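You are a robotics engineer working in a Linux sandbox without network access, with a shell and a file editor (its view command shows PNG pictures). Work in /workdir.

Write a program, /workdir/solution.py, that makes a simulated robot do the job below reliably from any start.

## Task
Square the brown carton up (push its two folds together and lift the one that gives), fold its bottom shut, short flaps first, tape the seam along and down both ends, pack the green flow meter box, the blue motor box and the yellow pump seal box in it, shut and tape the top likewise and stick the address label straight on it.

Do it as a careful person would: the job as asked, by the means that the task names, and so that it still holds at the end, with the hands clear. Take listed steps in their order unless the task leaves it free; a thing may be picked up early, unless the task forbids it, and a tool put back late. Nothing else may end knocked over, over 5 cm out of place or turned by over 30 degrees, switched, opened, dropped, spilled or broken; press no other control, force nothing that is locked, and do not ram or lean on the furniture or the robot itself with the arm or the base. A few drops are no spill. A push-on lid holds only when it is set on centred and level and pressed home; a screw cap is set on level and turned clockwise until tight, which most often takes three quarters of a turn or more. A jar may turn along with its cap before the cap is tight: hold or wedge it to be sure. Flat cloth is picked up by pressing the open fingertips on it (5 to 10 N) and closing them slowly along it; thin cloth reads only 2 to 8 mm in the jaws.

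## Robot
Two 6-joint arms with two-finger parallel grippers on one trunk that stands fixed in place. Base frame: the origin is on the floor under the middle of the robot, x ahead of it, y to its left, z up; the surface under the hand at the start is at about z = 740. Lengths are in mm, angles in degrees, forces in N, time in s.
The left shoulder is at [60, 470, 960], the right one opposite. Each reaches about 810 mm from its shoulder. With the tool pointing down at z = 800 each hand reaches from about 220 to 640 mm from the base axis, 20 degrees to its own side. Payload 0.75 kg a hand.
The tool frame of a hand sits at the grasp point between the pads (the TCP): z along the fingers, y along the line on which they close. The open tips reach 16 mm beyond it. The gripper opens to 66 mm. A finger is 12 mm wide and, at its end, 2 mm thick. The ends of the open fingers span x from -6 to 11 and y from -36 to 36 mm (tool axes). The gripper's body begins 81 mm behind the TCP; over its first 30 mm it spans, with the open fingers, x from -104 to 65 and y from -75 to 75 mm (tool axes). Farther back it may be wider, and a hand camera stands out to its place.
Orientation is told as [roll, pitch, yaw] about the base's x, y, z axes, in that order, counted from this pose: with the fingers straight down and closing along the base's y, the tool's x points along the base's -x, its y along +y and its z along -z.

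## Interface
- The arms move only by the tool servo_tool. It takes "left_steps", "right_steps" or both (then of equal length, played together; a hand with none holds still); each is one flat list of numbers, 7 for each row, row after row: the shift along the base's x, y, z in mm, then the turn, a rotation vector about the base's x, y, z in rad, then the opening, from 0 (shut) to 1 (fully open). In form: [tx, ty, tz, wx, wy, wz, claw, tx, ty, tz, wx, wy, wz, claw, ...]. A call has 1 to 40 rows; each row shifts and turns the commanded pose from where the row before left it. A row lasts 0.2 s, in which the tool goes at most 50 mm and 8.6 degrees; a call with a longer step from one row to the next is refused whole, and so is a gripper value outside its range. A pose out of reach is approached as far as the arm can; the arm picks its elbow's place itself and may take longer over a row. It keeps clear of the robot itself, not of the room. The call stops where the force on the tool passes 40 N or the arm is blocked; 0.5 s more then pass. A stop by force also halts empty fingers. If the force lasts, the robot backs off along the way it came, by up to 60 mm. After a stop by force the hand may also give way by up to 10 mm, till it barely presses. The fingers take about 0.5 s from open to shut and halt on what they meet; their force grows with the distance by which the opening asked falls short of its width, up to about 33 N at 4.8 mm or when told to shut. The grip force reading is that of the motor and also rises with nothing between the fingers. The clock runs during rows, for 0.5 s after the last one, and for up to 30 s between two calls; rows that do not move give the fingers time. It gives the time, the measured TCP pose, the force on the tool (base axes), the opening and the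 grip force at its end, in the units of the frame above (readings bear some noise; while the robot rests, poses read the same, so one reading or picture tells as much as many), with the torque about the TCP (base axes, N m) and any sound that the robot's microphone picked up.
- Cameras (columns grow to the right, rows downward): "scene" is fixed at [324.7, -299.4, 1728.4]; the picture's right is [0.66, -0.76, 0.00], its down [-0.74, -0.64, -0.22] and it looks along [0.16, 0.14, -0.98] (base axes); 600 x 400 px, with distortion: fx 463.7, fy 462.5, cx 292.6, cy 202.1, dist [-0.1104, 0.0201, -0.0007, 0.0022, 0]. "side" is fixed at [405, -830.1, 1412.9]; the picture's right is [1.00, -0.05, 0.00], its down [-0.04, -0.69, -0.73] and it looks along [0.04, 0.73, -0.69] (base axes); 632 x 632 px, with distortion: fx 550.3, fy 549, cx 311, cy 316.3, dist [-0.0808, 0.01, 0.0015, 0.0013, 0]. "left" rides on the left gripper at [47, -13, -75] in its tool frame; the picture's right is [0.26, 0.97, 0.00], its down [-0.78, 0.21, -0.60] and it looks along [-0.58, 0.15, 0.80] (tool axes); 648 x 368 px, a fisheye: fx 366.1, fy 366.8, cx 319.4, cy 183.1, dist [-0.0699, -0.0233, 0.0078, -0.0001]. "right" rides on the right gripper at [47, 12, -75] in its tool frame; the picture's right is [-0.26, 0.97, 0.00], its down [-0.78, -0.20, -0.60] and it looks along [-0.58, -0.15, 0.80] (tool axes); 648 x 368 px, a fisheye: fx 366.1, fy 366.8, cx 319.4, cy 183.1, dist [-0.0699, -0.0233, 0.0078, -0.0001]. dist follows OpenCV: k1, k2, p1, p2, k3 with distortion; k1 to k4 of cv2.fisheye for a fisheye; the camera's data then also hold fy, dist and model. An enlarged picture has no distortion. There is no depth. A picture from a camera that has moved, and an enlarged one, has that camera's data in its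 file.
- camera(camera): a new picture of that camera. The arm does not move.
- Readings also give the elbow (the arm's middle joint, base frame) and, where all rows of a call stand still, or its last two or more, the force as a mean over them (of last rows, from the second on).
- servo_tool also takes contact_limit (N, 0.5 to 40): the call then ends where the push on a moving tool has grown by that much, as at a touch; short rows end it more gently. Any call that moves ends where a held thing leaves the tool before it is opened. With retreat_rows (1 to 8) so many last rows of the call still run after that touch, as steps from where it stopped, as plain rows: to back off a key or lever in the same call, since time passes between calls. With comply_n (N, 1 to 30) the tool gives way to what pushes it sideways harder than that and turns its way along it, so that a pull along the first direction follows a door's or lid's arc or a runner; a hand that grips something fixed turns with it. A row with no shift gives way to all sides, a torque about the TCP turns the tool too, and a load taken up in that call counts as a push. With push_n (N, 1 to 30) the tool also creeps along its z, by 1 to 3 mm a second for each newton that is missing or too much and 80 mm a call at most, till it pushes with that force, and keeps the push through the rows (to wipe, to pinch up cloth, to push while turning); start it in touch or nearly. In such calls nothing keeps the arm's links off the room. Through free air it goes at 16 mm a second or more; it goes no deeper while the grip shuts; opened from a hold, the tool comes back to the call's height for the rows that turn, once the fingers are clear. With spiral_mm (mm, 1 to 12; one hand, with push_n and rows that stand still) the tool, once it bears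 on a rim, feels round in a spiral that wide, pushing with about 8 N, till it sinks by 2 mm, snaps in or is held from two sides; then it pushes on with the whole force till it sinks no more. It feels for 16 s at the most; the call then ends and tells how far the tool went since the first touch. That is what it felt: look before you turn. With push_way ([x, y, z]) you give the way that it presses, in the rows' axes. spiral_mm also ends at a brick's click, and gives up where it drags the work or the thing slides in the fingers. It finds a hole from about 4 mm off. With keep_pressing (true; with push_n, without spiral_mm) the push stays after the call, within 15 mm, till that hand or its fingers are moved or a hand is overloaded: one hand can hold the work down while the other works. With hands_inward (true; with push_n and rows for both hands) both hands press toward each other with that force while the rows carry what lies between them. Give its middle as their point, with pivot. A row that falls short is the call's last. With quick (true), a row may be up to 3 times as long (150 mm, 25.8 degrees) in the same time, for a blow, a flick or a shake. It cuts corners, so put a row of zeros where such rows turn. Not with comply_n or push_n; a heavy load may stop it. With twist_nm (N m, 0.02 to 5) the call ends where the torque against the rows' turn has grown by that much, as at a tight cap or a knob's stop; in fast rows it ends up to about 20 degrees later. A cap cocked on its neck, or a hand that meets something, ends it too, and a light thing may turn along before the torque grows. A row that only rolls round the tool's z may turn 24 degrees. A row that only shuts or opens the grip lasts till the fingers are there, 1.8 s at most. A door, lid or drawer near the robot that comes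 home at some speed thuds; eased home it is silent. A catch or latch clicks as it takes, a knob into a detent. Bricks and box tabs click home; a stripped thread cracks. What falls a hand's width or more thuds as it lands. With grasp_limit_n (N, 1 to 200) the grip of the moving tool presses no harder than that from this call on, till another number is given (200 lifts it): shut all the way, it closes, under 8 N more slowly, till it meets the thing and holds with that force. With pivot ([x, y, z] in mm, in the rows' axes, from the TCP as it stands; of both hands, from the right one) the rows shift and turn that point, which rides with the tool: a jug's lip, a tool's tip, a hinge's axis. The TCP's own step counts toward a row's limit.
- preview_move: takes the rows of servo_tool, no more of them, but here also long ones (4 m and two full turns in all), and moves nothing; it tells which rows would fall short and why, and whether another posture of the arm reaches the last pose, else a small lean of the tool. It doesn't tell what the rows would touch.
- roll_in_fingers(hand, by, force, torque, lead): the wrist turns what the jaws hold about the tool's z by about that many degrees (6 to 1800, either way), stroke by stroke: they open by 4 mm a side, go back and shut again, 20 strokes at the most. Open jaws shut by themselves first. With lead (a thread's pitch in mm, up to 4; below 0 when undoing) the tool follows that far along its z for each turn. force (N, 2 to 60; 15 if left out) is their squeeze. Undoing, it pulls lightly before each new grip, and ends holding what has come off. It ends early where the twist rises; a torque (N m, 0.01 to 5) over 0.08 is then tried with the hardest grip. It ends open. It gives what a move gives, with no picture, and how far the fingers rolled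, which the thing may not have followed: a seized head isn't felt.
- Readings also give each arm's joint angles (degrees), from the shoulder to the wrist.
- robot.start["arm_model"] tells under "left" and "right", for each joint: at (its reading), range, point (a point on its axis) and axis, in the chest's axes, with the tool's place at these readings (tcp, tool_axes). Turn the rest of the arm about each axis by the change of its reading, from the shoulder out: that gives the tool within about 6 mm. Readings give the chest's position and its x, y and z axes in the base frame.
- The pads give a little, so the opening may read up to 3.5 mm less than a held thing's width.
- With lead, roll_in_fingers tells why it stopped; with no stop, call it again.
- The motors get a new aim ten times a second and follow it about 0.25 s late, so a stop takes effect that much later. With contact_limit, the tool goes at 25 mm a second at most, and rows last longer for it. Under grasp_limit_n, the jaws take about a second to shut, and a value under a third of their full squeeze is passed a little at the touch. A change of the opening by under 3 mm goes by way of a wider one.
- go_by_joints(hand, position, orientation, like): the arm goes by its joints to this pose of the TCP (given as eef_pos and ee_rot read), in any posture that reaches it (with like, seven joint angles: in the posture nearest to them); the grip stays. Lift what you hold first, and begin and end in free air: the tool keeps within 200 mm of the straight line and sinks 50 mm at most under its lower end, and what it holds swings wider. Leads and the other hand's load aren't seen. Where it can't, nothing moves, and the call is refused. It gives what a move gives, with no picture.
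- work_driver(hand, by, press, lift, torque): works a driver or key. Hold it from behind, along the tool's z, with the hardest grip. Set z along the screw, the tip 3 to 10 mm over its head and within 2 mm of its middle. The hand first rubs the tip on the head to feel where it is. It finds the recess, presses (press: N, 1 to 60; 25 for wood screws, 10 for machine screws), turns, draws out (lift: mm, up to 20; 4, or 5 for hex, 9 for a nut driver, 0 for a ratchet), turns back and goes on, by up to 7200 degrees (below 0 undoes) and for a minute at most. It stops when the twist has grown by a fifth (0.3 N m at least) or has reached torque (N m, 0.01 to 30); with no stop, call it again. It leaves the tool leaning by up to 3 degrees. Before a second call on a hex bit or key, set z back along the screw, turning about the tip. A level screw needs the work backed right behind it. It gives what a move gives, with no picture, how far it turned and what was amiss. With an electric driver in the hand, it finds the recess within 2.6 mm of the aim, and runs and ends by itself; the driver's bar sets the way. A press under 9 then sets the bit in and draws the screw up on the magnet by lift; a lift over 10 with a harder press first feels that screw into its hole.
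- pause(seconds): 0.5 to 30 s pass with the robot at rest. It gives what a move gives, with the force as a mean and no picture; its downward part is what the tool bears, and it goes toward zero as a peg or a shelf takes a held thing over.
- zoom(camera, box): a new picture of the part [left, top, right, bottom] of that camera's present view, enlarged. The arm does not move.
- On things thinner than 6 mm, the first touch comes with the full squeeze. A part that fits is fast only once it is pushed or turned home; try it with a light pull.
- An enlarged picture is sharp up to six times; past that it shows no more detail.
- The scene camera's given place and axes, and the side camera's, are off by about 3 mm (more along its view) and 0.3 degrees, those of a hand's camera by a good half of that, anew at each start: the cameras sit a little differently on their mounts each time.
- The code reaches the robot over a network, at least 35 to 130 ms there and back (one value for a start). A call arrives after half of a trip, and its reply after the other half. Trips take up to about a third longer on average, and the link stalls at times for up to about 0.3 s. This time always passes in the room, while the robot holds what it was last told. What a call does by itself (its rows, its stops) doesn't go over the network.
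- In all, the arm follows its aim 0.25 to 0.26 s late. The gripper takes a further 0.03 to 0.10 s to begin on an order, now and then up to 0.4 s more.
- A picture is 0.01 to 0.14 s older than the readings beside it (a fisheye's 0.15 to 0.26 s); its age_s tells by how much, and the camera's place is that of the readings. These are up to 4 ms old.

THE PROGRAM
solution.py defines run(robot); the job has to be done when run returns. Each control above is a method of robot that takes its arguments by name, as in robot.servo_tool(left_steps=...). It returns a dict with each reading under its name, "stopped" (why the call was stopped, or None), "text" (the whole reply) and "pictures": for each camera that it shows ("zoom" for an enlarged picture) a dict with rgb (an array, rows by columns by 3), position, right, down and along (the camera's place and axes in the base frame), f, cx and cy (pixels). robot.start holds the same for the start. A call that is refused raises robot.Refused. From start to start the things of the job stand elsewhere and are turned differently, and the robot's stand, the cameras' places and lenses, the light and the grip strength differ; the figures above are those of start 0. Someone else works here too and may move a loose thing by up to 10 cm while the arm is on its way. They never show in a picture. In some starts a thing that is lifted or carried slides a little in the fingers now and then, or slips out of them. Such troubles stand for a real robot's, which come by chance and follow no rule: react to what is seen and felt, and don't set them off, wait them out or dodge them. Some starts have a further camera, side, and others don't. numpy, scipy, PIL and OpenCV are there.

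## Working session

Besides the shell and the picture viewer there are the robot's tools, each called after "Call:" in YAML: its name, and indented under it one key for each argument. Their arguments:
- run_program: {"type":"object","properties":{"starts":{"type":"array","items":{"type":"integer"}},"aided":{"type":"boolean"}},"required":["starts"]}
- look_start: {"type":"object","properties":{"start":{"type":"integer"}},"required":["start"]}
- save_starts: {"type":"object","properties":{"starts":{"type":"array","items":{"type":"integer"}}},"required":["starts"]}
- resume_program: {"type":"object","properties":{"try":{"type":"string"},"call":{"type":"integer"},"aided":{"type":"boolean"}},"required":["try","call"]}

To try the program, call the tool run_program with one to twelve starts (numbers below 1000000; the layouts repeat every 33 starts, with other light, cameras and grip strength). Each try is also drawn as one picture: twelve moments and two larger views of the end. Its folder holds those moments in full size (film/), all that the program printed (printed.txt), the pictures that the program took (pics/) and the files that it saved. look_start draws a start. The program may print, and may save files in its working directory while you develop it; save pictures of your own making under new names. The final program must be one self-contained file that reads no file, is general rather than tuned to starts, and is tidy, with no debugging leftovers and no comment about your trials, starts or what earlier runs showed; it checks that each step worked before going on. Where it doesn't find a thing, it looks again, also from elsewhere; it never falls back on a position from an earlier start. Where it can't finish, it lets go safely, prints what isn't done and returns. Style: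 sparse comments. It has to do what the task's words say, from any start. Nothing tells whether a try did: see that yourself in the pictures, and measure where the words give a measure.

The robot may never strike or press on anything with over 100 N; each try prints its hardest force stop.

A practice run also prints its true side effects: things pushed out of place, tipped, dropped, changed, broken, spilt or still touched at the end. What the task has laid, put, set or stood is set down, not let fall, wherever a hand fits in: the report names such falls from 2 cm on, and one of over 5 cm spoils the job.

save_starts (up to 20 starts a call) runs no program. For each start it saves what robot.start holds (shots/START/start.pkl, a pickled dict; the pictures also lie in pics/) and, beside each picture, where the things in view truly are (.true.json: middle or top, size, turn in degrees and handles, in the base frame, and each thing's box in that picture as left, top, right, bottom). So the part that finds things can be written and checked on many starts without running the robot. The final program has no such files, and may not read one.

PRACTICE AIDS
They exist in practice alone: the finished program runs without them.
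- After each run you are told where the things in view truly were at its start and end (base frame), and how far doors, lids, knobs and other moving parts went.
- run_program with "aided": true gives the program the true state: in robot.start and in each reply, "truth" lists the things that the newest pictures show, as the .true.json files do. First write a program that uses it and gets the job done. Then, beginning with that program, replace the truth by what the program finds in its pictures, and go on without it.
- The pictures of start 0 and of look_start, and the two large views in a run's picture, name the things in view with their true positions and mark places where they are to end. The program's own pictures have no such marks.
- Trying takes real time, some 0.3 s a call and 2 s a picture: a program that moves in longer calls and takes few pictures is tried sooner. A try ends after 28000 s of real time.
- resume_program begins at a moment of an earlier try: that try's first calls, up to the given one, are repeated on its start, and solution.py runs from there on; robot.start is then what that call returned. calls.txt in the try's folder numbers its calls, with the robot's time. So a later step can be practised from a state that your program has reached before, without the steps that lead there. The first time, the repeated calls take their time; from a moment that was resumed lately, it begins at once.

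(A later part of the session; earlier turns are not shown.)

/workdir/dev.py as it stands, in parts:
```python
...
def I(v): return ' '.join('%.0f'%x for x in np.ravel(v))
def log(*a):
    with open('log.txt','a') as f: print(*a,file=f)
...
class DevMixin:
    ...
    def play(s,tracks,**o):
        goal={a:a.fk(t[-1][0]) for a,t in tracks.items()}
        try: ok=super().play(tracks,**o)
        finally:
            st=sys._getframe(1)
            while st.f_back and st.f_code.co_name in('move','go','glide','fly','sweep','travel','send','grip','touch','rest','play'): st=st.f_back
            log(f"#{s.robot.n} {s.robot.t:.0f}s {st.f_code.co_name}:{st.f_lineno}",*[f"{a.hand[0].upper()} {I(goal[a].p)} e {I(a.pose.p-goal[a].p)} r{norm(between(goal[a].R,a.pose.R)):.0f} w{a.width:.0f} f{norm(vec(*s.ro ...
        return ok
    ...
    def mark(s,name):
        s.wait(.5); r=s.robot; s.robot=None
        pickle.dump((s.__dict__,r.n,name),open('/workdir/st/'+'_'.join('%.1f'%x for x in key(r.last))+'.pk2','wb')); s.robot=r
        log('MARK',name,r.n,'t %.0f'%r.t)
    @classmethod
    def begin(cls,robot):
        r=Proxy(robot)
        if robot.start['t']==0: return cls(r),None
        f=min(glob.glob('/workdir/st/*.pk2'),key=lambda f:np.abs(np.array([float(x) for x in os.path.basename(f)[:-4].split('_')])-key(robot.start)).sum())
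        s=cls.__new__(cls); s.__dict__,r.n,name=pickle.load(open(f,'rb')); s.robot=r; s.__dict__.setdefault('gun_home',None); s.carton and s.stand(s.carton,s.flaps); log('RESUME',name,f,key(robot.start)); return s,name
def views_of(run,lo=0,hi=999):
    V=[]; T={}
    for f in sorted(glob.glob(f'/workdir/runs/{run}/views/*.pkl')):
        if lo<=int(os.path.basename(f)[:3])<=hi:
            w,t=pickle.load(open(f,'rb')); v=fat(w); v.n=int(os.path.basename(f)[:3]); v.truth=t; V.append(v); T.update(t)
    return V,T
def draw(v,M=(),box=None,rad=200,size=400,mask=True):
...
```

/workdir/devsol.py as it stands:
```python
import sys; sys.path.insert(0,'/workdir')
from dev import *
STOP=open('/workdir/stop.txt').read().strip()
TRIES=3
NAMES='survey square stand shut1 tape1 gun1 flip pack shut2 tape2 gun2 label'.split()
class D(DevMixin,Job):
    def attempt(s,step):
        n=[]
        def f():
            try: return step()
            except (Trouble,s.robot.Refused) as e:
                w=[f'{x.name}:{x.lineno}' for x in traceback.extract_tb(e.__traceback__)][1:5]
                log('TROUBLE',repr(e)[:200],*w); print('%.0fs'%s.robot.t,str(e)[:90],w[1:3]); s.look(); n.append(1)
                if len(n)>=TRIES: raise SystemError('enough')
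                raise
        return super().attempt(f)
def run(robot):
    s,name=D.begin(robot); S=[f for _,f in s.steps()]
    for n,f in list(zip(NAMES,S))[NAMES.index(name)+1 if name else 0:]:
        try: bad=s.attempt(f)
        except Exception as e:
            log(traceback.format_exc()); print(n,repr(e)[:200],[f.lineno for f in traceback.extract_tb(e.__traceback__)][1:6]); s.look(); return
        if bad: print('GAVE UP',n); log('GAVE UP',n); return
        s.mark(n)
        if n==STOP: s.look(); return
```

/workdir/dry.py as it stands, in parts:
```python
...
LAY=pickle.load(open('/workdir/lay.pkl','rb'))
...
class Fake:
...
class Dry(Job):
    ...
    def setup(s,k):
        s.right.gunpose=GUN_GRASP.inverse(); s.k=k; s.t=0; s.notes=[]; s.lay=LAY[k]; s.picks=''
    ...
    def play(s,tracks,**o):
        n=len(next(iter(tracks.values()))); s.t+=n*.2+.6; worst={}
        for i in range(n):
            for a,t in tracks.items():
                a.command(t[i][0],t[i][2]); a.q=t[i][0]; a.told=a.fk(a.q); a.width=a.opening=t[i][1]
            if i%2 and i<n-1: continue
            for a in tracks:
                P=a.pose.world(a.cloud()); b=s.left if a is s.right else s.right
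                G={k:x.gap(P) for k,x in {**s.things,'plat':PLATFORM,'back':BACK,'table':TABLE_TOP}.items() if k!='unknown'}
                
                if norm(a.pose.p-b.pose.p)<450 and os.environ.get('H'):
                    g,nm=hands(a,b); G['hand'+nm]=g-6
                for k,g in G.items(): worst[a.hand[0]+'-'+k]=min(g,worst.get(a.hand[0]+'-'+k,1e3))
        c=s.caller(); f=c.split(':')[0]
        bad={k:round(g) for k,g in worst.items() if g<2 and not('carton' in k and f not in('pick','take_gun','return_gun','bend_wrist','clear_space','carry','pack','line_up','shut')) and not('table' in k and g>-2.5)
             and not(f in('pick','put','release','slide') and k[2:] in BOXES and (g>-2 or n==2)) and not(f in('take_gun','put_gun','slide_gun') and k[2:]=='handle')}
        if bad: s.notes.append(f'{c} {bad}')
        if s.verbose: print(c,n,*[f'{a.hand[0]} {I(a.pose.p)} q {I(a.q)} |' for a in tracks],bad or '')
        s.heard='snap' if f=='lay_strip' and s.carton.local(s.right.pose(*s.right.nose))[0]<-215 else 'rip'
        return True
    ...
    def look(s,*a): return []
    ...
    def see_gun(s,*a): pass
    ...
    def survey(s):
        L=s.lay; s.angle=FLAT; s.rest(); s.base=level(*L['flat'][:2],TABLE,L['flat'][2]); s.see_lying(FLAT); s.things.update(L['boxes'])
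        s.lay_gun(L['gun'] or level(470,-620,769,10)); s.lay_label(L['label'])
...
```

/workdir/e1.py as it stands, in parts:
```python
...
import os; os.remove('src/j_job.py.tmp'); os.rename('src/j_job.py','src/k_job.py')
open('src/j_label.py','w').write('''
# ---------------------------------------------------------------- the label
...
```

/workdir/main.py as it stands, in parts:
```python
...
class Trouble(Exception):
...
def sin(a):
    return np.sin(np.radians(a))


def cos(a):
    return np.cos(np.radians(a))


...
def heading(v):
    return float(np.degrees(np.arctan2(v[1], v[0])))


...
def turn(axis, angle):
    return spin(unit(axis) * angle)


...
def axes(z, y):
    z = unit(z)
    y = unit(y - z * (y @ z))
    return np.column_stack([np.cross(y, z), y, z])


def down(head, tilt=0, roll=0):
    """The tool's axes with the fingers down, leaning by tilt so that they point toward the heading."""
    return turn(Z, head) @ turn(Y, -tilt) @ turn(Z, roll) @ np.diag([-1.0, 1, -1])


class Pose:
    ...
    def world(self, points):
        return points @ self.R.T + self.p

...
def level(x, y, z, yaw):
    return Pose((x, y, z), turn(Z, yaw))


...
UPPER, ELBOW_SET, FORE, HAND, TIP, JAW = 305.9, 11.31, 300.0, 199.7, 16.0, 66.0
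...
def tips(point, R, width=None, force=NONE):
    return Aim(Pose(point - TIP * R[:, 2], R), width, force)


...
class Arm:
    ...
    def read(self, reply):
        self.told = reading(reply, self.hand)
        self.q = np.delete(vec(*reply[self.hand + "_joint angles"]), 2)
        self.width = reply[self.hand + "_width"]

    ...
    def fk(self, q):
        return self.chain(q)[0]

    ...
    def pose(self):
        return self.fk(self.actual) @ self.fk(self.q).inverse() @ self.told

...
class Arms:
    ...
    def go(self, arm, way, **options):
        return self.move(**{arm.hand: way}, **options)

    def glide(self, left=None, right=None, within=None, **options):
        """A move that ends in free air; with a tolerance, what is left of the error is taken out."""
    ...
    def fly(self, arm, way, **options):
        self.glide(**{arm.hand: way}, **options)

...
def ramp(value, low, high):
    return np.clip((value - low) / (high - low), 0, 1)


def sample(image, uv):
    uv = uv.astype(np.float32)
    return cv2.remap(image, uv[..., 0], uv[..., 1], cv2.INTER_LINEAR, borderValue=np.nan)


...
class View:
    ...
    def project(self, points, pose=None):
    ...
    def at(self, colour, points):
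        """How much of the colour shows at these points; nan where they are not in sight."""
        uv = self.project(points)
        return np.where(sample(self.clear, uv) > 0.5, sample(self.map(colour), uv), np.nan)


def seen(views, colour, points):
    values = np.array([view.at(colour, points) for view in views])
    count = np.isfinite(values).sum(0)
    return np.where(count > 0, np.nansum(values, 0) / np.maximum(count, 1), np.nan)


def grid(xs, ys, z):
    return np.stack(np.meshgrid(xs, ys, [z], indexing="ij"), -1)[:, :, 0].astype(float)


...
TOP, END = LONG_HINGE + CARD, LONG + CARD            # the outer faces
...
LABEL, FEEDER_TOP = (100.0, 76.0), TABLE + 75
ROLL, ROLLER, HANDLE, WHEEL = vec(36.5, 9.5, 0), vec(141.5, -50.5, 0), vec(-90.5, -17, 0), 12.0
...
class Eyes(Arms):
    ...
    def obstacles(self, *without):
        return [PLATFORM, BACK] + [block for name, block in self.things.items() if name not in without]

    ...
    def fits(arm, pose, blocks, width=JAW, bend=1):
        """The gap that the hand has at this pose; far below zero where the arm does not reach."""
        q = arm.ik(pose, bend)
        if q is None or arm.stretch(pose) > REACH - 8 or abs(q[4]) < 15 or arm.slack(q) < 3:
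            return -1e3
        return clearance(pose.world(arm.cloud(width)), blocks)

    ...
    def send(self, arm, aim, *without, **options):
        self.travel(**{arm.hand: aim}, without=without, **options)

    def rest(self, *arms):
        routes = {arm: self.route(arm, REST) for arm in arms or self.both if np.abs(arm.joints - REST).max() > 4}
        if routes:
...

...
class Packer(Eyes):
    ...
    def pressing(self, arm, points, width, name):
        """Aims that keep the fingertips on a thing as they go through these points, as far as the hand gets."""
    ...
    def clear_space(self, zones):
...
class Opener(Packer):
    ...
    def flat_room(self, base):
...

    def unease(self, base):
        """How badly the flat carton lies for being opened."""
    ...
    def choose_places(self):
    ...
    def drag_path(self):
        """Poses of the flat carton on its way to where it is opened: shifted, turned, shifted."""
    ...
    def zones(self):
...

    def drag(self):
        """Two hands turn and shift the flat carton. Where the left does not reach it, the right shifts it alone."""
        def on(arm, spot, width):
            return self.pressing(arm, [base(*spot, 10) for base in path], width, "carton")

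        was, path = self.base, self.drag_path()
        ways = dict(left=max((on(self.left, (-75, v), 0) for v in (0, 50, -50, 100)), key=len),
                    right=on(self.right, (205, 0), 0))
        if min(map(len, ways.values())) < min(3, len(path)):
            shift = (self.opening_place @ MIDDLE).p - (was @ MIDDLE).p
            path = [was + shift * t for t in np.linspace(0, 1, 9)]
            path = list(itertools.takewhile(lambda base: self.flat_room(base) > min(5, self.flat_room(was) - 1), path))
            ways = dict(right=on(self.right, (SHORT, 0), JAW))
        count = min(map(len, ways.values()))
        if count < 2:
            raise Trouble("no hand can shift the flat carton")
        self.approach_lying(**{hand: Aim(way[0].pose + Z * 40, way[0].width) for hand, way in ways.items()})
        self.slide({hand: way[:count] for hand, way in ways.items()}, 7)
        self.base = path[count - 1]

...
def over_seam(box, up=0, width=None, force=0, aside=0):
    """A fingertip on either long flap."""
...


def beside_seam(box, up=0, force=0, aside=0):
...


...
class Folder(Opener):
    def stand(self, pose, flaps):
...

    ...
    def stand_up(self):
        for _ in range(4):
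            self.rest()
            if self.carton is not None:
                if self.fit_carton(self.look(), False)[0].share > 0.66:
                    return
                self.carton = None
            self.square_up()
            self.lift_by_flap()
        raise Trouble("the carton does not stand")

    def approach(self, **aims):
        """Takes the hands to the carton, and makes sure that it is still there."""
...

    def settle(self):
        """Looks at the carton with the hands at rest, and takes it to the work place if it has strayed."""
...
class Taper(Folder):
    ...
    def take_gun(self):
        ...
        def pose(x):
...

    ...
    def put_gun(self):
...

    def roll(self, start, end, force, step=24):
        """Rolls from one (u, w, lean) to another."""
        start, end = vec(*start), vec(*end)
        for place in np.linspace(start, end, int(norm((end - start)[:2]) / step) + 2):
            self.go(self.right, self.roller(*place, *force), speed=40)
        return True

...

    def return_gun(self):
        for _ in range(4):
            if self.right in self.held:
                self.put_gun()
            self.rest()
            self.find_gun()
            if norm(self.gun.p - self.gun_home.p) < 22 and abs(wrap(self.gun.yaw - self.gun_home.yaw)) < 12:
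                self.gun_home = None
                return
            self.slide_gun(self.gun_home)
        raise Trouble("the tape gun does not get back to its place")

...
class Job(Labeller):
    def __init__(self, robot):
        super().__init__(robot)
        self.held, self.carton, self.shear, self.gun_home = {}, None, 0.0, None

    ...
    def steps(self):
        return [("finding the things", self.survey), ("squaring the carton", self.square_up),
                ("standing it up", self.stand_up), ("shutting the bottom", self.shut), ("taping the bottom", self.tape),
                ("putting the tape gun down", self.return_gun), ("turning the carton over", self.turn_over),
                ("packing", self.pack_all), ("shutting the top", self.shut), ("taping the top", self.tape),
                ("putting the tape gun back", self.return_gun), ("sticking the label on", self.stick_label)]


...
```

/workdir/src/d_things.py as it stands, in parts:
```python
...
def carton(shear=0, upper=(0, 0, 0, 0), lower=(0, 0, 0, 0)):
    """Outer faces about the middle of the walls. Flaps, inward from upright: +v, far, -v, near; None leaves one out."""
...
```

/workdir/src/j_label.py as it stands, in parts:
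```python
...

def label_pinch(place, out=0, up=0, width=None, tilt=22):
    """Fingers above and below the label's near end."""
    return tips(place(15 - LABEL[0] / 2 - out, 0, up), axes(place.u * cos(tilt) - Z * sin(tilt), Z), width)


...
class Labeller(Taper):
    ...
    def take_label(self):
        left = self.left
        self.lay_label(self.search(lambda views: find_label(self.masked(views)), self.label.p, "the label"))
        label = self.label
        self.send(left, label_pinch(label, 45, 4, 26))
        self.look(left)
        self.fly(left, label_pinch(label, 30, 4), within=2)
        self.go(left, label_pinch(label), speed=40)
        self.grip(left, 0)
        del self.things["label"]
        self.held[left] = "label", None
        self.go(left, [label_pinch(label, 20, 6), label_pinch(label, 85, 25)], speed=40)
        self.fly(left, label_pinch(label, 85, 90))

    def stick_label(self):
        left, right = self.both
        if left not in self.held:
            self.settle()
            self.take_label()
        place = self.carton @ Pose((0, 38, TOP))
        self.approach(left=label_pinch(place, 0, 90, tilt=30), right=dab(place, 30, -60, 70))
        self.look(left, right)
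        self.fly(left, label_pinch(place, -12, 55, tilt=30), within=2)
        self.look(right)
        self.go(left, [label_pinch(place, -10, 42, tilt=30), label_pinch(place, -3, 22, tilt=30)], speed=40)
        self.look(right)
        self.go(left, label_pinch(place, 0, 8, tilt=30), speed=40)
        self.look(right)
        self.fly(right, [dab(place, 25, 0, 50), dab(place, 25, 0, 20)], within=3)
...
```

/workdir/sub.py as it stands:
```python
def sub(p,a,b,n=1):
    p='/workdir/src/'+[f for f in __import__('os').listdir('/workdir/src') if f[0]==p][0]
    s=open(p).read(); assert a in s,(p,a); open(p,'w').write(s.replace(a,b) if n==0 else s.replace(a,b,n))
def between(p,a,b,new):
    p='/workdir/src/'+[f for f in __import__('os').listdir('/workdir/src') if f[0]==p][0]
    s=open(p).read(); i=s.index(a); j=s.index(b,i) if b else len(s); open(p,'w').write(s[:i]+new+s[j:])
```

```bash
cd /workdir; W=230 ./rl 078 7 | grep "roll:\|lay_strip\|MARK\|TROUB\|taped" | head -75 | sed 's/| c \([0-9]*\) \([-0-9]*\) 871 y\([0-9]*\) t90/c\1,\2,\3/; s/bb=[0-9]*//; s/fb=[0-9]*//; s/[lr]b=[0-9]*//g; s/  */ /g; s/:[0-9]* R [-0-9 ]* e/ e/'
```

```text
#226 341s lay_strip e -1 4 -4 r1 w22 f20 c399,-128,149 G 153 9 28 13 -2 est 151 5 26 13 -1 
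#231 348s lay_strip:1814 L 356 -99 997 e 3 2 3 r0 w66 f9 | R 531 -201 1137 e -0 -2 1 r1 w22 f20 c399,-128,149 G 149 -2 29 11 -0 est 152 -1 21 11 -0 
#232 349s lay_strip:1814 L 356 -99 997 e 1 1 -1 r1 w66 f13 c399,-128,149 G 150 -2 30 11 -0 est 151 -2 21 11 -0 
#233 351s lay_strip:1815 L 356 -99 942 e -5 1 0 r1 w50 f19 F 0 0 -11 c398,-128,148 bt=2 G 151 1 30 11 0 est 151 -1 21 11 -0 
#235 353s lay_strip e 0 1 -1 r1 w22 f17 c398,-129,148 bt=2 G 135 2 -63 10 1 est 134 -1 -56 10 1 
#236 354s roll e -2 -1 0 r4 w22 f18 F -3 2 0 c398,-129,148 bt=2 G 120 5 -63 10 -1 est 111 1 -55 7 -1 
#237 354s roll e -4 -1 -2 r4 w22 f13 F -3 2 0 c398,-129,148 bt=2 G 121 1 -59 10 -0 est 108 -2 -51 7 -0 
#238 355s roll e -4 -2 -2 r4 w22 f13 F -3 2 0 c398,-129,148 bt=2 G 122 3 -52 11 -1 est 108 -3 -45 7 -0 heard: rip
#239 356s roll e -4 -1 -1 r4 w22 f13 F -3 2 0 c398,-129,148 bt=2 G 122 2 -47 11 -0 est 108 -2 -39 7 -0 
#240 357s roll e -4 -1 -0 r4 w22 f13 F -3 2 0 c398,-129,148 bt=2 G 121 1 -39 11 -0 est 108 -1 -32 7 -0 heard: rip
#241 358s roll e -4 -1 0 r4 w22 f13 F -3 2 0 c398,-129,148 bt=2 G 121 4 -33 11 -1 est 108 -1 -25 7 -0 
#242 358s roll e -5 0 -0 r4 w22 f12 F -3 2 0 c398,-129,148 bt=2 G 120 4 -28 11 -1 est 108 0 -20 7 -1 
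#243 359s roll e -6 0 2 r3 w22 f13 F -3 2 0 c398,-129,148 bt=2 G 121 4 -21 11 -1 est 107 -1 -12 7 -0 heard: rip
#244 360s roll e -5 1 -1 r4 w22 f13 F -3 2 0 c398,-129,148 bt=2 G 120 4 -18 11 -1 est 107 -0 -9 7 -1 
#245 361s roll e -6 1 0 r3 w22 f14 F -3 2 0 c398,-129,148 bt=2 G 121 4 -11 11 -1 est 106 0 -3 7 -1 
#246 363s lay_strip e -2 -1 1 r1 w22 f16 F -0 0 0 c398,-129,148 bt=2 G 99 2 12 12 -0 est 97 -0 21 12 -0 
#247 364s roll e -4 -3 7 r1 w22 f15 F -1 1 -6 c398,-129,148 bt=2 G 98 -0 11 14 -1 est 95 -2 19 13 -1 heard: rip
#248 365s roll e -4 -4 7 r1 w22 f14 F -1 1 -6 c398,-129,148 bt=2 G 92 -1 11 14 -1 est 88 -3 19 13 -1 
#249 366s roll e -3 -4 7 r1 w22 f14 F -1 1 -6 c398,-129,148 bt=2 G 85 -0 11 14 -1 est 82 -2 19 14 -1 heard: rip
#250 367s roll e -4 -4 7 r1 w22 f13 F -1 1 -6 c398,-129,148 bt=2 G 79 1 10 14 -1 est 74 -3 19 14 -1 
#251 368s roll e -4 -3 7 r1 w22 f12 F -1 1 -6 c398,-129,148 bt=2 G 70 -0 11 14 -1 est 67 -3 19 14 -1 
#252 369s roll e -4 -4 7 r1 w22 f14 F -1 1 -6 c398,-129,148 bt=2 G 63 -1 11 14 -1 est 61 -3 19 14 -1 heard: rip
#253 369s roll e -4 -4 7 r1 w22 f13 F -1 1 -6 c398,-129,148 bt=2 G 57 0 10 14 -1 est 54 -3 19 14 -1 
#254 370s roll e -4 -3 7 r1 w22 f13 F -1 1 -6 c398,-129,148 bt=2 G 52 2 10 15 -1 est 48 -2 19 14 -1 heard: rip
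#255 371s roll e -5 -4 7 r1 w22 f12 F -1 1 -6 c398,-129,148 bt=2 G 44 -0 10 14 -1 est 41 -3 19 14 -1 
#256 375s lay_strip:1821 L 436 -75 955 e -5 -0 2 r1 w20 f17 c398,-128,148 G 45 -2 10 15 -1 est 40 -3 19 14 -1 
#257 376s lay_strip:1823 L 436 -75 940 e 0 2 1 r1 w20 f18 F 0 0 -11 c398,-128,148 G 43 -3 10 15 -0 est 40 -3 19 14 -1 
#258 377s roll e -7 -1 7 r2 w22 f13 F -1 1 -6 c398,-128,148 G 29 0 10 16 -1 est 25 -1 19 16 -1 heard: rip
#259 378s roll e -6 -1 7 r2 w22 f12 F -1 1 -6 c398,-128,148 G 17 0 10 17 -1 est 13 -1 19 17 -1 
#260 380s roll e -6 -2 8 r3 w22 f13 F -1 1 -6 c398,-128,148 G 7 1 11 20 -2 est 1 -1 19 19 -1 heard: rip
#261 381s roll e -6 -2 8 r3 w22 f12 F -1 1 -6 c398,-128,148 G -6 0 10 22 -2 est -11 -0 18 21 -2 heard: rip
#262 382s roll e -8 -2 8 r3 w22 f9 F -1 1 -6 c398,-128,148 G -20 -1 10 24 -2 est -25 -2 18 23 -2 heard: rip
#263 383s roll e -5 -0 5 r2 w22 f10 F -1 1 -6 c398,-128,148 G -21 -2 10 28 -1 est -33 0 15 26 -1 
#264 384s roll e -5 -1 4 r3 w22 f11 F -1 1 -6 c398,-128,148 G -29 -1 11 31 -1 est -45 -1 14 28 -1 
#265 386s roll e -5 -1 2 r2 w22 f8 F -1 1 -6 c398,-128,148 G -38 -1 11 35 -1 est -57 -1 12 30 -1 heard: rip
#266 387s roll e -6 -1 2 r3 w22 f9 F -1 1 -6 c398,-128,148 G -52 -2 10 36 -1 est -70 -2 11 32 -1 
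#267 388s roll e -7 -1 1 r3 w22 f10 F -1 1 -6 c398,-128,148 G -63 -2 11 39 -1 est -82 -3 11 34 -1 heard: rip
#268 389s roll e -6 -1 2 r3 w22 f10 F -1 1 -6 c398,-128,148 G -76 -3 10 40 -1 est -95 -3 10 36 -1 heard: rip
#269 390s roll e -6 -1 1 r3 w22 f9 F -1 1 -6 c398,-128,148 G -88 -3 10 42 -1 est -106 -3 9 38 -1 
#270 394s lay_strip e -1 -4 3 r0 w22 f2 F 0 0 -1 c398,-128,148 G -121 -2 -20 53 -0 est -127 -3 -12 54 -0 heard: rip
#271 396s roll e 2 -5 6 r3 w23 f8 F 4 -3 -1 c402,-130,149 G -119 -3 -25 51 1 est -111 -5 -7 57 1 heard: rip
#272 396s roll e 2 -5 5 r3 w23 f8 F 4 -3 -1 c402,-130,150 G -120 -1 -31 51 2 est -111 -6 -12 58 2 
#273 397s roll e 2 -5 5 r3 w23 f7 F 4 -3 -1 c402,-130,150 G -119 -2 -37 51 2 est -111 -5 -18 58 2 
#274 398s roll e 2 -5 5 r3 w23 f6 F 4 -3 -1 c402,-130,150 G -120 -2 -42 51 2 est -111 -5 -24 58 2 heard: rip
#275 399s roll e 2 -5 5 r3 w23 f8 F 4 -3 -1 c402,-130,150 G -120 -2 -47 51 2 est -111 -4 -28 58 1 
#276 400s roll e 2 -5 5 r3 w23 f7 F 4 -3 -1 c402,-130,150 G -120 -1 -52 51 1 est -110 -4 -34 58 1 
#277 400s roll e 2 -5 5 r3 w23 f7 F 4 -3 -1 c402,-130,150 G -120 -1 -58 51 1 est -110 -4 -39 58 1 
#278 401s roll e 2 -5 5 r3 w23 f7 F 4 -3 -1 c402,-130,150 G -120 -1 -63 51 1 est -110 -5 -45 58 1 
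#279 403s lay_strip e -0 -2 2 r1 w23 f11 c402,-130,150 G -155 5 -46 40 0 est -142 -1 -29 46 0 
#280 404s lay_strip e -1 -3 4 r1 w23 f16 c402,-130,150 G -175 6 -32 40 -1 est -162 -2 -15 46 -0 
#281 405s lay_strip e -1 -3 4 r1 w23 f16 c402,-130,150 G -194 5 -20 40 -0 est -182 -2 -3 46 -0 
#282 406s lay_strip e -1 -4 4 r1 w23 f17 c402,-130,150 G -215 4 -8 40 -0 est -202 -3 9 46 -0 heard: snap
#283 408s lay_strip:1835 L 488 10 1000 e 6 2 -5 r1 w20 f5 | R 225 -13 1188 e 2 -3 2 r1 w22 f10 c402,-130,150 G -155 5 81 27 -0 est -144 -1 93 31 -0 
 taped False
#290 420s lay_strip e 3 -2 -3 r1 w22 f21 c402,-130,150 G 150 -3 17 9 0 est 158 -2 27 13 0 
#295 427s lay_strip:1814 L 360 -103 997 e 1 1 1 r0 w66 f14 | R 533 -201 1146 e -2 1 1 r0 w22 f18 c402,-130,150 G 133 9 29 7 -3 est 148 1 21 11 -0 
#296 429s lay_strip:1815 L 360 -103 942 e -4 2 0 r1 w50 f19 F 0 0 -11 c400,-135,150 ft=-2 G 133 14 30 7 -3 est 148 1 21 11 -0 
#298 431s lay_strip e -0 -0 -1 r0 w22 f18 c400,-135,150 ft=-2 G 121 8 -55 6 -1 est 134 -1 -56 10 0 
#299 432s roll e -3 1 2 r4 w23 f14 F -3 2 0 c400,-135,150 ft=-2 G 119 11 -54 11 -2 est 108 2 -53 7 -1 
#300 433s roll e -5 1 -1 r4 w23 f12 F -3 2 0 c400,-135,150 ft=-2 G 120 11 -51 12 -2 est 105 0 -50 7 -0 heard: rip
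#301 434s roll e -4 1 -1 r4 w23 f13 F -3 2 0 c400,-135,150 ft=-2 G 120 11 -46 12 -2 est 105 1 -44 7 -0 
#302 435s roll e -4 1 -1 r4 w23 f12 F -3 2 0 c400,-135,150 ft=-2 G 120 11 -40 12 -2 est 105 1 -38 7 -0 heard: rip
#303 436s roll e -4 2 -0 r4 w23 f14 F -3 2 0 c400,-135,150 ft=-2 G 120 11 -33 12 -2 est 105 1 -32 7 -0 
#304 436s roll e -5 1 -1 r4 w23 f12 F -3 2 0 c400,-135,150 ft=-2 G 120 11 -29 12 -2 est 105 0 -27 7 -0 
#305 437s roll e -5 2 1 r4 w23 f12 F -3 2 0 c400,-135,150 ft=-2 G 119 13 -20 11 -3 est 105 1 -20 7 -0 
#306 438s roll e -5 1 1 r4 w23 f14 F -3 2 0 c400,-135,150 ft=-2 G 121 11 -16 12 -3 est 105 -0 -14 7 -0 heard: rip
#307 439s roll e -5 1 -0 r4 w23 f16 F -3 2 0 c400,-135,150 ft=-2 G 121 12 -10 12 -3 est 105 0 -9 7 -0 
#308 440s roll e -6 3 3 r4 w23 f15 F -3 2 0 c400,-135,150 ft=-2 G 119 14 -2 12 -3 est 103 3 -0 7 -1 
#309 442s lay_strip e -3 2 1 r1 w22 f18 F -0 0 0 c400,-135,150 ft=-2 G 94 12 19 12 -2 est 95 1 21 13 -0 
#310 443s roll e -4 1 1 r1 w22 f15 F -1 1 -6 c400,-135,150 ft=-2 G 87 7 10 12 -1 est 90 -2 12 13 0 heard: rip
#311 444s roll e -5 1 1 r1 w22 f15 F -1 1 -6 c400,-135,150 ft=-2 G 81 8 10 12 -1 est 82 -3 12 13 0 
#312 445s roll e -5 1 1 r1 w22 f13 F -1 1 -6 c400,-135,150 ft=-2 G 76 6 11 13 -1 est 76 -3 13 13 0 
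#313 446s roll e -6 -0 1 r1 w22 f14 F -1 1 -6 c400,-135,150 ft=-2 G 67 7 10 12 -1 est 69 -4 12 13 0 heard: rip
#314 446s roll e -5 0 1 r2 w22 f14 F -1 1 -6 c400,-135,150 ft=-2 G 62 6 11 13 -1 est 62 -3 13 13 0 
#315 447s roll e -5 0 1 r2 w22 f14 F -1 1 -6 c400,-135,150 ft=-2 G 54 6 11 13 -1 est 55 -3 13 13 0 
```

```bash
cd /workdir; grep -n "fit finder\|taped" runs/078_start7/log.txt | sed -n 2,5p | cut -c1-150; cat > t29.py <<'EOF'
from dev import *
V,T=views_of('078_start7',284,290); out=[]
for v in V[:4]:
    c=v.est['carton']; P=c.world(grid(np.arange(-100,101,4),(-7,7),TOP)); print(v.n,v.name,np.round(seen([v],'tape',P)[::3].T,1))
    uv=v.project(P[::6,0]).astype(int); print(' hue',I(v.hue[uv[:,1],uv[:,0]]),'str',np.round(v.strength[uv[:,1],uv[:,0]]*100)); uv=v.project(c.world(grid(np.arange(-90,91,24),(55,),TOP))[:,0]).astype(int); print(' card',I(v.hue[uv[:,1],uv[:,0]]),np.round(v.strength[uv[:,1],uv[:,0]]*100))
    out.append(draw(v,(),c.p+Z*50,170,450))
cv2.imwrite('v/s.png',np.hstack(out[:2]))
EOF
./py t29.py
```

```text
67:  fit finder False 0.85 2370 406 -132 -31 -1 84 83 32 88 0.5s | c 402 -130 871 y150 t90 G -26 -198 119 15 -0 est -7 -199 131 19 -1
68:  taped False
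126:  fit finder False 0.87 2065 406 -133 -30 -1 89 85 87 90 0.0s | c 402 -131 871 y150 t90 G -16 -191 126 16 -2 est -3 -199 132 19 -1
127:  taped False
286 scene [[0.5 0.7 0.9 1.  1.  1.  1.  1.  1.  1.  1.  1.  1.  1.  1.  1.  1. ]
 [0.5 0.7 0.9 1.  1.  1.  1.  1.  1.  1.  1.  1.  1.  1.  1.  1.  1. ]]
 hue -56 -58 -60 -61 -61 -62 -62 -62 -63 str [56. 67. 73. 78. 81. 83. 84. 86. 88.]
 card -59 -60 -60 -60 -60 -60 -60 -60 [38. 38. 38. 38. 38. 39. 38. 38.]
287 side [[0.  0.  0.  0.  0.  0.  0.  0.  0.  0.  0.  0.  0.  0.1 0.2 0.3 0.4]
 [0.  0.  0.  0.  0.  0.  0.  0.  0.  0.  0.  0.  0.  0.1 0.2 0.3 0.4]]
 hue -44 -43 -44 -44 -46 -49 -49 -52 -53 str [24. 31. 32. 33. 37. 40. 45. 48. 53.]
 card -58 -58 -58 -59 -58 -59 -57 -58 [38. 38. 38. 39. 39. 40. 39. 39.]
288 scene [[0.6 0.8 1.  1.  1.  1.  1.  1.  1.  1.  1.  1.  1.  1.  1.  1.  1. ]
 [0.6 0.8 0.9 1.  1.  1.  1.  1.  1.  1.  1.  1.  1.  1.  1.  1.  1. ]]
 hue -57 -58 -60 -60 -62 -62 -62 -62 -63 str [59. 68. 74. 78. 82. 83. 85. 87. 88.]
 card -59 -60 -60 -60 -60 -59 -60 -60 [38. 38. 38. 38. 38. 38. 39. 38.]
289 side [[0.  0.  0.  0.  0.  0.  0.  0.  0.  0.  0.  0.  0.  0.1 0.2 0.3 0.5]
 [0.  0.  0.  0.  0.  0.  0.  0.  0.  0.  0.  0.  0.  0.1 0.3 0.3 0.4]]
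 hue -44 -43 -45 -45 -46 -47 -51 -52 -53 str [29. 31. 32. 33. 37. 41. 45. 49. 55.]
 card -58 -59 -59 -59 -59 -58 -59 -59 [38. 39. 39. 39. 39. 40. 39. 39.]
```

View /workdir/v/s.png

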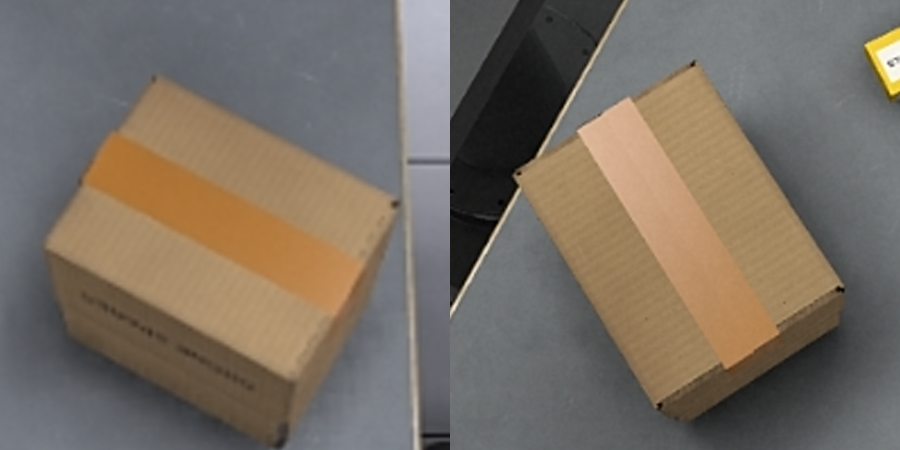

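```bash
cd /workdir && cat > e4.py <<'EOF'
from sub import *
between('i','    def roll(self','    def return_gun(','''    def roll(self, way, push, press=0):
        """Presses the roller on at the first (u, w, lean) and rolls on. Gives how often the tape was heard to unroll."""
        self.heard = ""
        self.go(self.right, [self.roller(*place, push, press) for place in way], speed=25)
        return 0 if "snap" in self.heard else self.heard.count("rip")

    def lay_strip(self):
        """One strip from the far end over the seam to the near end. False if it did not stick all along."""
        left, right, roller, far, box = self.left, self.right, self.roller, END + WHEEL, self.carton
        self.send(right, roller(far + 35, 30, 13), speed=170)
        self.approach(left=over_seam(box, 75, JAW, aside=15))
        self.see_gun()
        self.glide(over_seam(box, 55, JAW), roller(far + 30, 20, 11), within=3)
        self.go(left, [over_seam(box, 40), over_seam(box, 15, JAW, 6), over_seam(box, 0, 50, 11)], speed=60)
        self.see_gun()
        self.fly(right, [roller(far + 28, -57, 10), roller(far + 16, -57, 10)], within=2.5)
        heard = [self.roll([(far, -57, 10), (far, -3, 10)], -4)]
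        self.go(right, [roller(far, 10, 11, -3), roller(far - 4, 22, 12, -1), roller(END - 8, 22, 13, -0.5)], speed=30)
        heard += [self.roll([(END - 10, WHEEL, 14), (45, WHEEL, 15)], -1, 6.5)]
        self.fly(left, [over_seam(box, 25), over_seam(box, 40, aside=110), beside_seam(box, 30, aside=40),
                        beside_seam(box, 15)])
        self.go(left, beside_seam(box, force=12), speed=60)
        heard += [self.roll([(35, WHEEL, 17), (-95, WHEEL, 40)], -1.5, 6.5)]
        self.go(right, [roller(-END - 4, WHEEL, 42, -2, 3), roller(-far - 8, 6, 46, -2, 1), roller(-far - 14, -6, 51, -1, 1),
                        roller(-far - 8, -12, 54, 0, 1)], speed=35)
        heard += [self.roll([(-far, -14, 55), (-far, -58, 55)], 4.6, 1)]
        for out in range(25, 170, 20):
            self.go(right, roller(-far - out, min(-48 + out * 0.6, 20), 45), speed=50)
            if "snap" in self.heard:
                break
        self.glide([beside_seam(box, 25), beside_seam(box, 60, aside=100)], [roller(-far - 70, 40, 40), roller(-far - 30, 90, 30)])
        self.stand(box, (90, 90, 90, 90))
        return all(np.greater_equal(heard, (2, 2, 5, 2)))

    def taped(self):
        """Whether tape, or its glare, shows on both sides of the seam from end to end."""
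        strip, card = (self.carton.world(grid(np.arange(-100, 101, 4), (-v, v), TOP)) for v in (7, 55))
        shown = np.zeros(strip.shape[:2])
        for view in self.look():
            light = sample(view.light, view.project(strip)) / np.nanmedian(sample(view.light, view.project(card)))
            shown = np.fmax(shown, np.maximum(view.at("tape", strip), ramp(light, 1.1, 1.25)))
        return (shown < 0.4).sum(0).max() <= 4

    def tape(self):
        for _ in range(4):
            if self.gun_home:
                self.return_gun()
            self.settle()
            if self.strips and (self.strips[-1] or len(self.strips) > 1) and self.taped():
                self.strips = []
                return
            if len(self.strips) < 3:
                self.take_gun()
                self.strips.append(self.lay_strip())
        raise Trouble("the tape does not hold the flaps")

''')
sub('i','''        for _ in range(4):
            if self.right in self.held:
                self.put_gun()
''','''        for _ in range(4):
            if self.right in self.held:
                self.rest(self.left)
                self.put_gun()
''')
sub('k','self.held, self.carton, self.shear, self.gun_home = {}, None, 0.0, None','self.held, self.carton, self.shear, self.gun_home, self.strips = {}, None, 0.0, None, []')
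between('k','''                ("putting the tape gun down"''','''

def run''','''                ("turning the carton over", self.turn_over), ("packing", self.pack_all), ("shutting the top", self.shut),
                ("taping the top", self.tape), ("sticking the label on", self.stick_label)]
''')
sub('j','''def label_pinch(place, out=0, up=0, width=None, tilt=22):
    """Fingers above and below the label's near end."""
    return tips(place(15 - LABEL[0] / 2 - out, 0, up), axes(place.u * cos(tilt) - Z * sin(tilt), Z), width)
''','''def label_pinch(place, swing, out=0, up=0, width=None, tilt=22):
    """Fingers above and below the label's near end, turned by swing from its length."""
    way = turn(Z, swing) @ place.u
    return tips(place(15 - LABEL[0] / 2, 0, up) - way * out, axes(way * cos(tilt) - Z * sin(tilt), Z), width)
''')
import re
s=open('src/j_label.py').read()
s=re.sub(r'label_pinch\((label|place)(?!, swing)',r'label_pinch(\1, swing',s)
s=s.replace('''        label = self.label
''','''        label, blocks = self.label, self.obstacles("label", "feeder")

        def room(swing):
            return min(15, *(self.fits(left, label_pinch(label, swing, *at).pose, blocks, 26) for at in ((0, 0), (45, 4), (85, 90))))

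        swing = max((0, -12, 12, -24, 24, -36, -48), key=room)
''').replace('self.held[left] = "label", None','self.held[left] = "label", swing').replace('''        place = self.carton @ Pose((0, 38, TOP))
''','''        place, swing = self.carton @ Pose((0, 38, TOP)), self.held[left][1]
''')
open('src/j_label.py','w').write(s)
s=open('devsol.py').read().replace("tape1 gun1 flip","tape1 flip").replace("tape2 gun2 label","tape2 label").replace("TRIES=3","TRIES=3")
open('devsol.py','w').write(s)
s=open('dev.py').read().replace("s.__dict__.setdefault('gun_home',None); ","s.__dict__.setdefault('gun_home',None); s.__dict__.setdefault('strips',[]); s.t0=r.t; ")
s=s.replace("        goal={a:a.fk(t[-1][0]) for a,t in tracks.items()}\n","        goal={a:a.fk(t[-1][0]) for a,t in tracks.items()}\n        if s.robot.t-getattr(s,'t0',0)>330: raise SystemError('stage too long')\n")
s=s.replace("        log('MARK',name,r.n,'t %.0f'%r.t)","        s.t0=r.t; log('MARK',name,r.n,'t %.0f'%r.t)")
open('dev.py','w').write(s)
s=open('dry.py').read().replace("<-215 else 'rip'","<-215 else 'rip'*9"); open('dry.py','w').write(s)
EOF
./py e4.py; ./mk; cat > t29.py <<'EOF'
from dev import *
for run,lo,hi in(('078_start7',286,287),('077_start7',210,211),('077_start23',197,198),('073_start5',262,300),('073_start3',258,300)):
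    V=[v for v in views_of(run,lo,hi)[0] if v.name in('scene','side')][:2]; s=Job.__new__(Job); s.carton=V[0].est['carton']; s.look=lambda:V; print(run,s.taped())
EOF
./py t29.py; (N=4 ./py dry.py 4 30 & V=1 ./py dry.py 17 | grep -v "pick\|put\|release\|carry" | cut -c1-110 | tail -22 | head -8; wait); ./py - <<'EOF'
from dry import *
for k in(14,17):
    L=LAY[k]; print(k,I(L['flat']),{c:I([*b.pose.p[:2],b.pose.yaw]) for c,b in L['boxes'].items()},'gun',L['gun'] and I([*L['gun'].p[:2],L['gun'].yaw]),'label',I([*L['label'].p[:2],L['label'].yaw]))
EOF
```

```text
078_start7 True
077_start7 False
077_start23 False
073_start5 False
073_start3 True
approach_lying:60 14 r 418 -231 806 q 34 25 107 0 40 -0 | 
slide:984 2 r 418 -231 781 q 34 28 108 0 36 0 | 
slide:985 4 r 418 -231 766 q 34 30 108 0 34 -0 | 
slide:988 8 r 418 -231 766 q 34 30 108 0 34 -0 | 
slide:989 1 r 418 -231 766 q 34 30 108 0 34 0 | 
slide:990 4 r 418 -231 816 q 34 24 107 0 41 0 | 
line_up:1332 14 r 318 -590 1044 q -25 -18 112 0 80 0 | 
approach_lying:60 14 r 418 -231 806 q 34 25 107 0 40 -0 | 
4 806s 420 -150 -90 0  Ly30>459,152 Lb22>387,224 Rg38>315,134 slider slidelr [10] Rg22>439,-120 Lb22>315,170 [8] Rb30>368,-79 Ly22>315,170 [2] Ry30>392,-182 => ok
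      take_gun:1765 {'r-table': -5}
      lay_strip:1827 {'r-plat': 2}
      take_label:1900 {'l-label': 1}
      take_label:1901 {'l-label': -2}
30 737s 420 -150 -90 0  Ly22>459,152 Rb30>495,44 slidelr Lg22>315,152 [10] Rg22>454,-110 Lb22>315,152 [8] Rb30>383,-69 Ly22>333,152 [2] Ry30>407,-172 => sticking the label on: the left hand cannot reach [386. -56. 946.] @ stick_label:[1913, 1553, 818]
      take_gun:1765 {'r-table': -5}
      take_label:1900 {'l-label': 0}
      take_label:1901 {'l-label': -2}
14 412 -243 -103 2 {'green': '513 12 -108', 'blue': '300 191 94', 'yellow': '389 -31 -178'} gun 484 -568 -9 label 603 -30 -4
17 573 -229 -138 4 {'green': '545 35 -25', 'blue': '398 41 -32', 'yellow': '352 162 123'} gun 495 -592 4 label 493 206 -34
```

```bash
cd /workdir && ./py - <<'EOF'
from sub import *
sub('g','for v in (0, 50, -50, 100)','for v in (0, 50, -50, 100, -100)')
sub('j','''            return min(15, *(self.fits(left, label_pinch(label, swing, *at).pose, blocks, 26) for at in ((0, 0), (45, 4), (85, 90))))
''','''            aims = [label_pinch(label, swing, *at) for at in ((0, 0), (45, 4), (85, 90))]
            aims += [label_pinch(self.carton @ LABEL_PLACE, swing, 0, up, tilt=30) for up in (8, 90)]
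            return min(10, *(self.fits(left, aim.pose, blocks, 26) for aim in aims))
''')
sub('j','self.obstacles("label", "feeder")','self.obstacles("label", "feeder", "carton")')
sub('j','(0, -12, 12, -24, 24, -36, -48)','(0, -12, 12, -24, 24, -36, -48, -60, -72)')
sub('j','self.carton @ Pose((0, 38, TOP))','self.carton @ LABEL_PLACE')
sub('j','def label_pinch(','LABEL_PLACE = Pose((0, 38, TOP))     # on one long flap, over the edge of the tape\n\n\ndef label_pinch(')
EOF
./mk; (./py dry.py 17 30 & ./py - <<'EOF'
from dry import *
s=Dry(Fake(14)); s.setup(14); s.survey(); s.choose_places(); s.clear_space(s.zones()); was=s.base
print(I(was.p),s.flat_room(was),I(s.opening_place.p),s.unease(was)); shift=(s.opening_place@MIDDLE).p-(was@MIDDLE).p
print([round(s.flat_room(was+shift*t)) for t in np.linspace(0,1,9)],len(s.pressing(s.right,[(was+shift*t)(SHORT,0,10) for t in np.linspace(0,1,9)],JAW,'carton')))
p=(was)(SHORT,0,10)
for t in(8,16,24): a=tips(p,down(heading(p-s.right.shoulder),t),JAW); q=s.right.ik(a.pose); print(q,s.fits(s.right,a.pose,s.obstacles('carton')))
P=s.drag_path(); print(len(P),[len(s.pressing(s.left,[b(-75,v,10) for b in P],0,'carton')) for v in(0,-50,-100)],len(s.pressing(s.right,[b(205,0,10) for b in P],0,'carton')))
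EOF
wait)
./py - <<'EOF'
from dry import *
s=Dry(Fake(0)); s.setup(0)
for k in range(33):
    L=LAY[k]['label']; C=level(400,-125,TABLE+TOP,-30)@LABEL_PLACE
    ok=[sw for sw in (0,-12,12,-24,24,-36,-48,-60,-72) if min(s.fits(s.left,a.pose,[PLATFORM],26) for a in [label_pinch(L,sw,*at) for at in((0,0),(45,4),(85,90))])>0]
    if 0 not in ok: print(k,I([*L.p[:2],L.yaw]),ok)
print('place',[sw for sw in (0,-12,12,-24,24,-36,-48,-60,-72) if min(s.fits(s.left,label_pinch(C,sw,0,up,tilt=30).pose,[PLATFORM],26) for up in(8,90))>0])
EOF
```

```text
412 -243 740 -9.473377778868468 420 -195 740 20766.881624956088
[-9, -11, -13, -11, -4, 2, 7, 13, 20] 9
[ 24.06  22.58 124.04   0.    25.38  -0.  ] 128.4601799230811
[ 24.06  20.53 130.6   -0.    12.87   0.  ] -1000.0
None -1000.0
4 [0, 2, 4] 4
17 871s 420 -150 -90 0  Lg22>423,278 Lb22>477,62 slider slidelr slidel slidel slidel Ly14>333,242 Lg22>315,134 [10] Rg22>454,-110 Lb22>315,152 [8] Rb30>383,-69 Ly22>315,170  => ok
      take_gun:1765 {'r-table': -5}
      take_label:1906 {'l-label': -2}
30 724s 420 -150 -90 0  Ly22>459,152 Rb30>495,44 slidelr Lg22>315,152 [10] Rg22>454,-110 Lb22>315,152 [8] Rb30>383,-69 Ly22>333,152 [2] Ry30>407,-172 => sticking the label on: the left hand cannot reach [509.  46. 825.] @ stick_label:[1916, 1902, 824]
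      take_gun:1765 {'r-table': -5}
4 617 -58 4 [-36, -60]
14 603 -30 -4 [-12, -24, -36, -48, -60, -72]
16 596 201 -22 [-12, 12, -24, 24, -36, -48, -60, -72]
17 493 206 -34 [-12, 12, -24, 24, -36, -48, -60, -72]
28 590 71 20 [-12, -24, -36, -48, -72]
30 582 107 40 [-24, -36, -48, -60, -72]
place [0, -12, 12, 24]
```

```bash
cd /workdir && ./py - <<'EOF'
from sub import *
sub('g','min(5, self.flat_room(was) - 1), path))','min(5, self.flat_room(was) - 6), path))')
s=open('src/j_label.py').read()
s=s.replace('swing','hold').replace('''    """Fingers above and below the label's near end, turned by hold from its length."""
    way = turn(Z, hold) @ place.u
''','''    """Fingers above and below the label's near end; hold gives their turn from its length and which is on top."""
    way = turn(Z, hold[0]) @ place.u
''').replace('- Z * sin(tilt), Z), width)','- Z * sin(tilt), Z * hold[1]), width)').replace('max((0, -12, 12, -24, 24, -36, -48, -60, -72), key=room)','max(itertools.product((0, -12, 12, -24, 24, -36, -48, -60, -72), (1, -1)), key=room)')
s=s.replace('        hold = max(','        hold = max(').replace('        self.send(left, label_pinch(label, hold, 45','        self.send(left, label_pinch(label, hold, 45')
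open('src/j_label.py','w').write(s)
EOF
./mk; (H=1 ./py dry.py 14 4 & H=1 ./py dry.py 30 28; wait) | grep -v "crease_longs\|take_gun:" | cut -c1-220; ./py - <<'EOF'
from dry import *
s=Dry(Fake(0)); s.setup(0); H=list(itertools.product((0,-12,12,-24,24,-36,-48,-60,-72),(1,-1))); C=level(400,-125,TABLE+TOP,-30)@LABEL_PLACE
P=[h for h in H if min(s.fits(s.left,label_pinch(C,h,0,up,tilt=30).pose,[PLATFORM],26) for up in(8,90))>0]; print(P)
for k in range(33):
    L=LAY[k]['label']; ok=[h for h in P if min(s.fits(s.left,label_pinch(L,h,*at).pose,[PLATFORM],26) for at in((0,0),(45,4),(85,90)))>0]
    if ok[:1]!=[(0,1)]: print(k,I([*L.p[:2],L.yaw]),ok)
EOF
```

```text
30 795s 420 -150 -90 0  Ly22>459,152 Rb30>495,44 slidelr Lg22>315,152 [10] Rg22>454,-110 Lb22>315,152 [8] Rb30>383,-69 Ly22>333,152 [2] Ry30>407,-172 => ok
      take_label:1905 {'l-label': 0}
      take_label:1906 {'l-label': -2}
28 762s 414 -150 -86 18  Ly22>477,134 slider Lg22>315,152 [10] Rg22>454,-110 Lb22>315,152 [8] Rb30>383,-69 Ly22>333,152 [2] Ry30>407,-172 => ok
      take_label:1906 {'l-label': -2}
14 825s 420 -195 -90 23  Ly22>441,116 Rg46>495,26 slidelr Ly22>459,206 Lb22>315,242 Lg30>333,152 [10] Rg22>439,-120 Lb22>315,170 [8] Rb30>368,-79 Ly22>315,170 [2] Ry30>392,-1 => ok
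      lay_strip:1827 {'r-plat': 2}
      take_label:1906 {'l-label': -2}
4 795s 420 -150 -90 0  Ly30>459,152 Lb22>387,224 Rg38>315,134 slider slidelr [10] Rg22>439,-120 Lb22>315,170 [8] Rb30>368,-79 Ly22>315,170 [2] Ry30>392,-182 => ok
      lay_strip:1827 {'r-plat': 2}
      take_label:1905 {'l-label': 0}
      take_label:1906 {'l-label': -2}
[(0, 1), (-12, 1), (12, 1), (24, 1), (-48, -1), (-60, -1), (-72, -1)]
4 617 -58 4 [(-60, -1)]
14 603 -30 -4 [(-12, 1), (-48, -1), (-60, -1), (-72, -1)]
16 596 201 -22 [(-12, 1), (12, 1), (24, 1), (-48, -1), (-60, -1), (-72, -1)]
17 493 206 -34 [(-12, 1), (12, 1), (24, 1), (-48, -1), (-60, -1), (-72, -1)]
28 590 71 20 [(-12, 1), (-48, -1), (-72, -1)]
30 582 107 40 [(-48, -1), (-60, -1), (-72, -1)]
```

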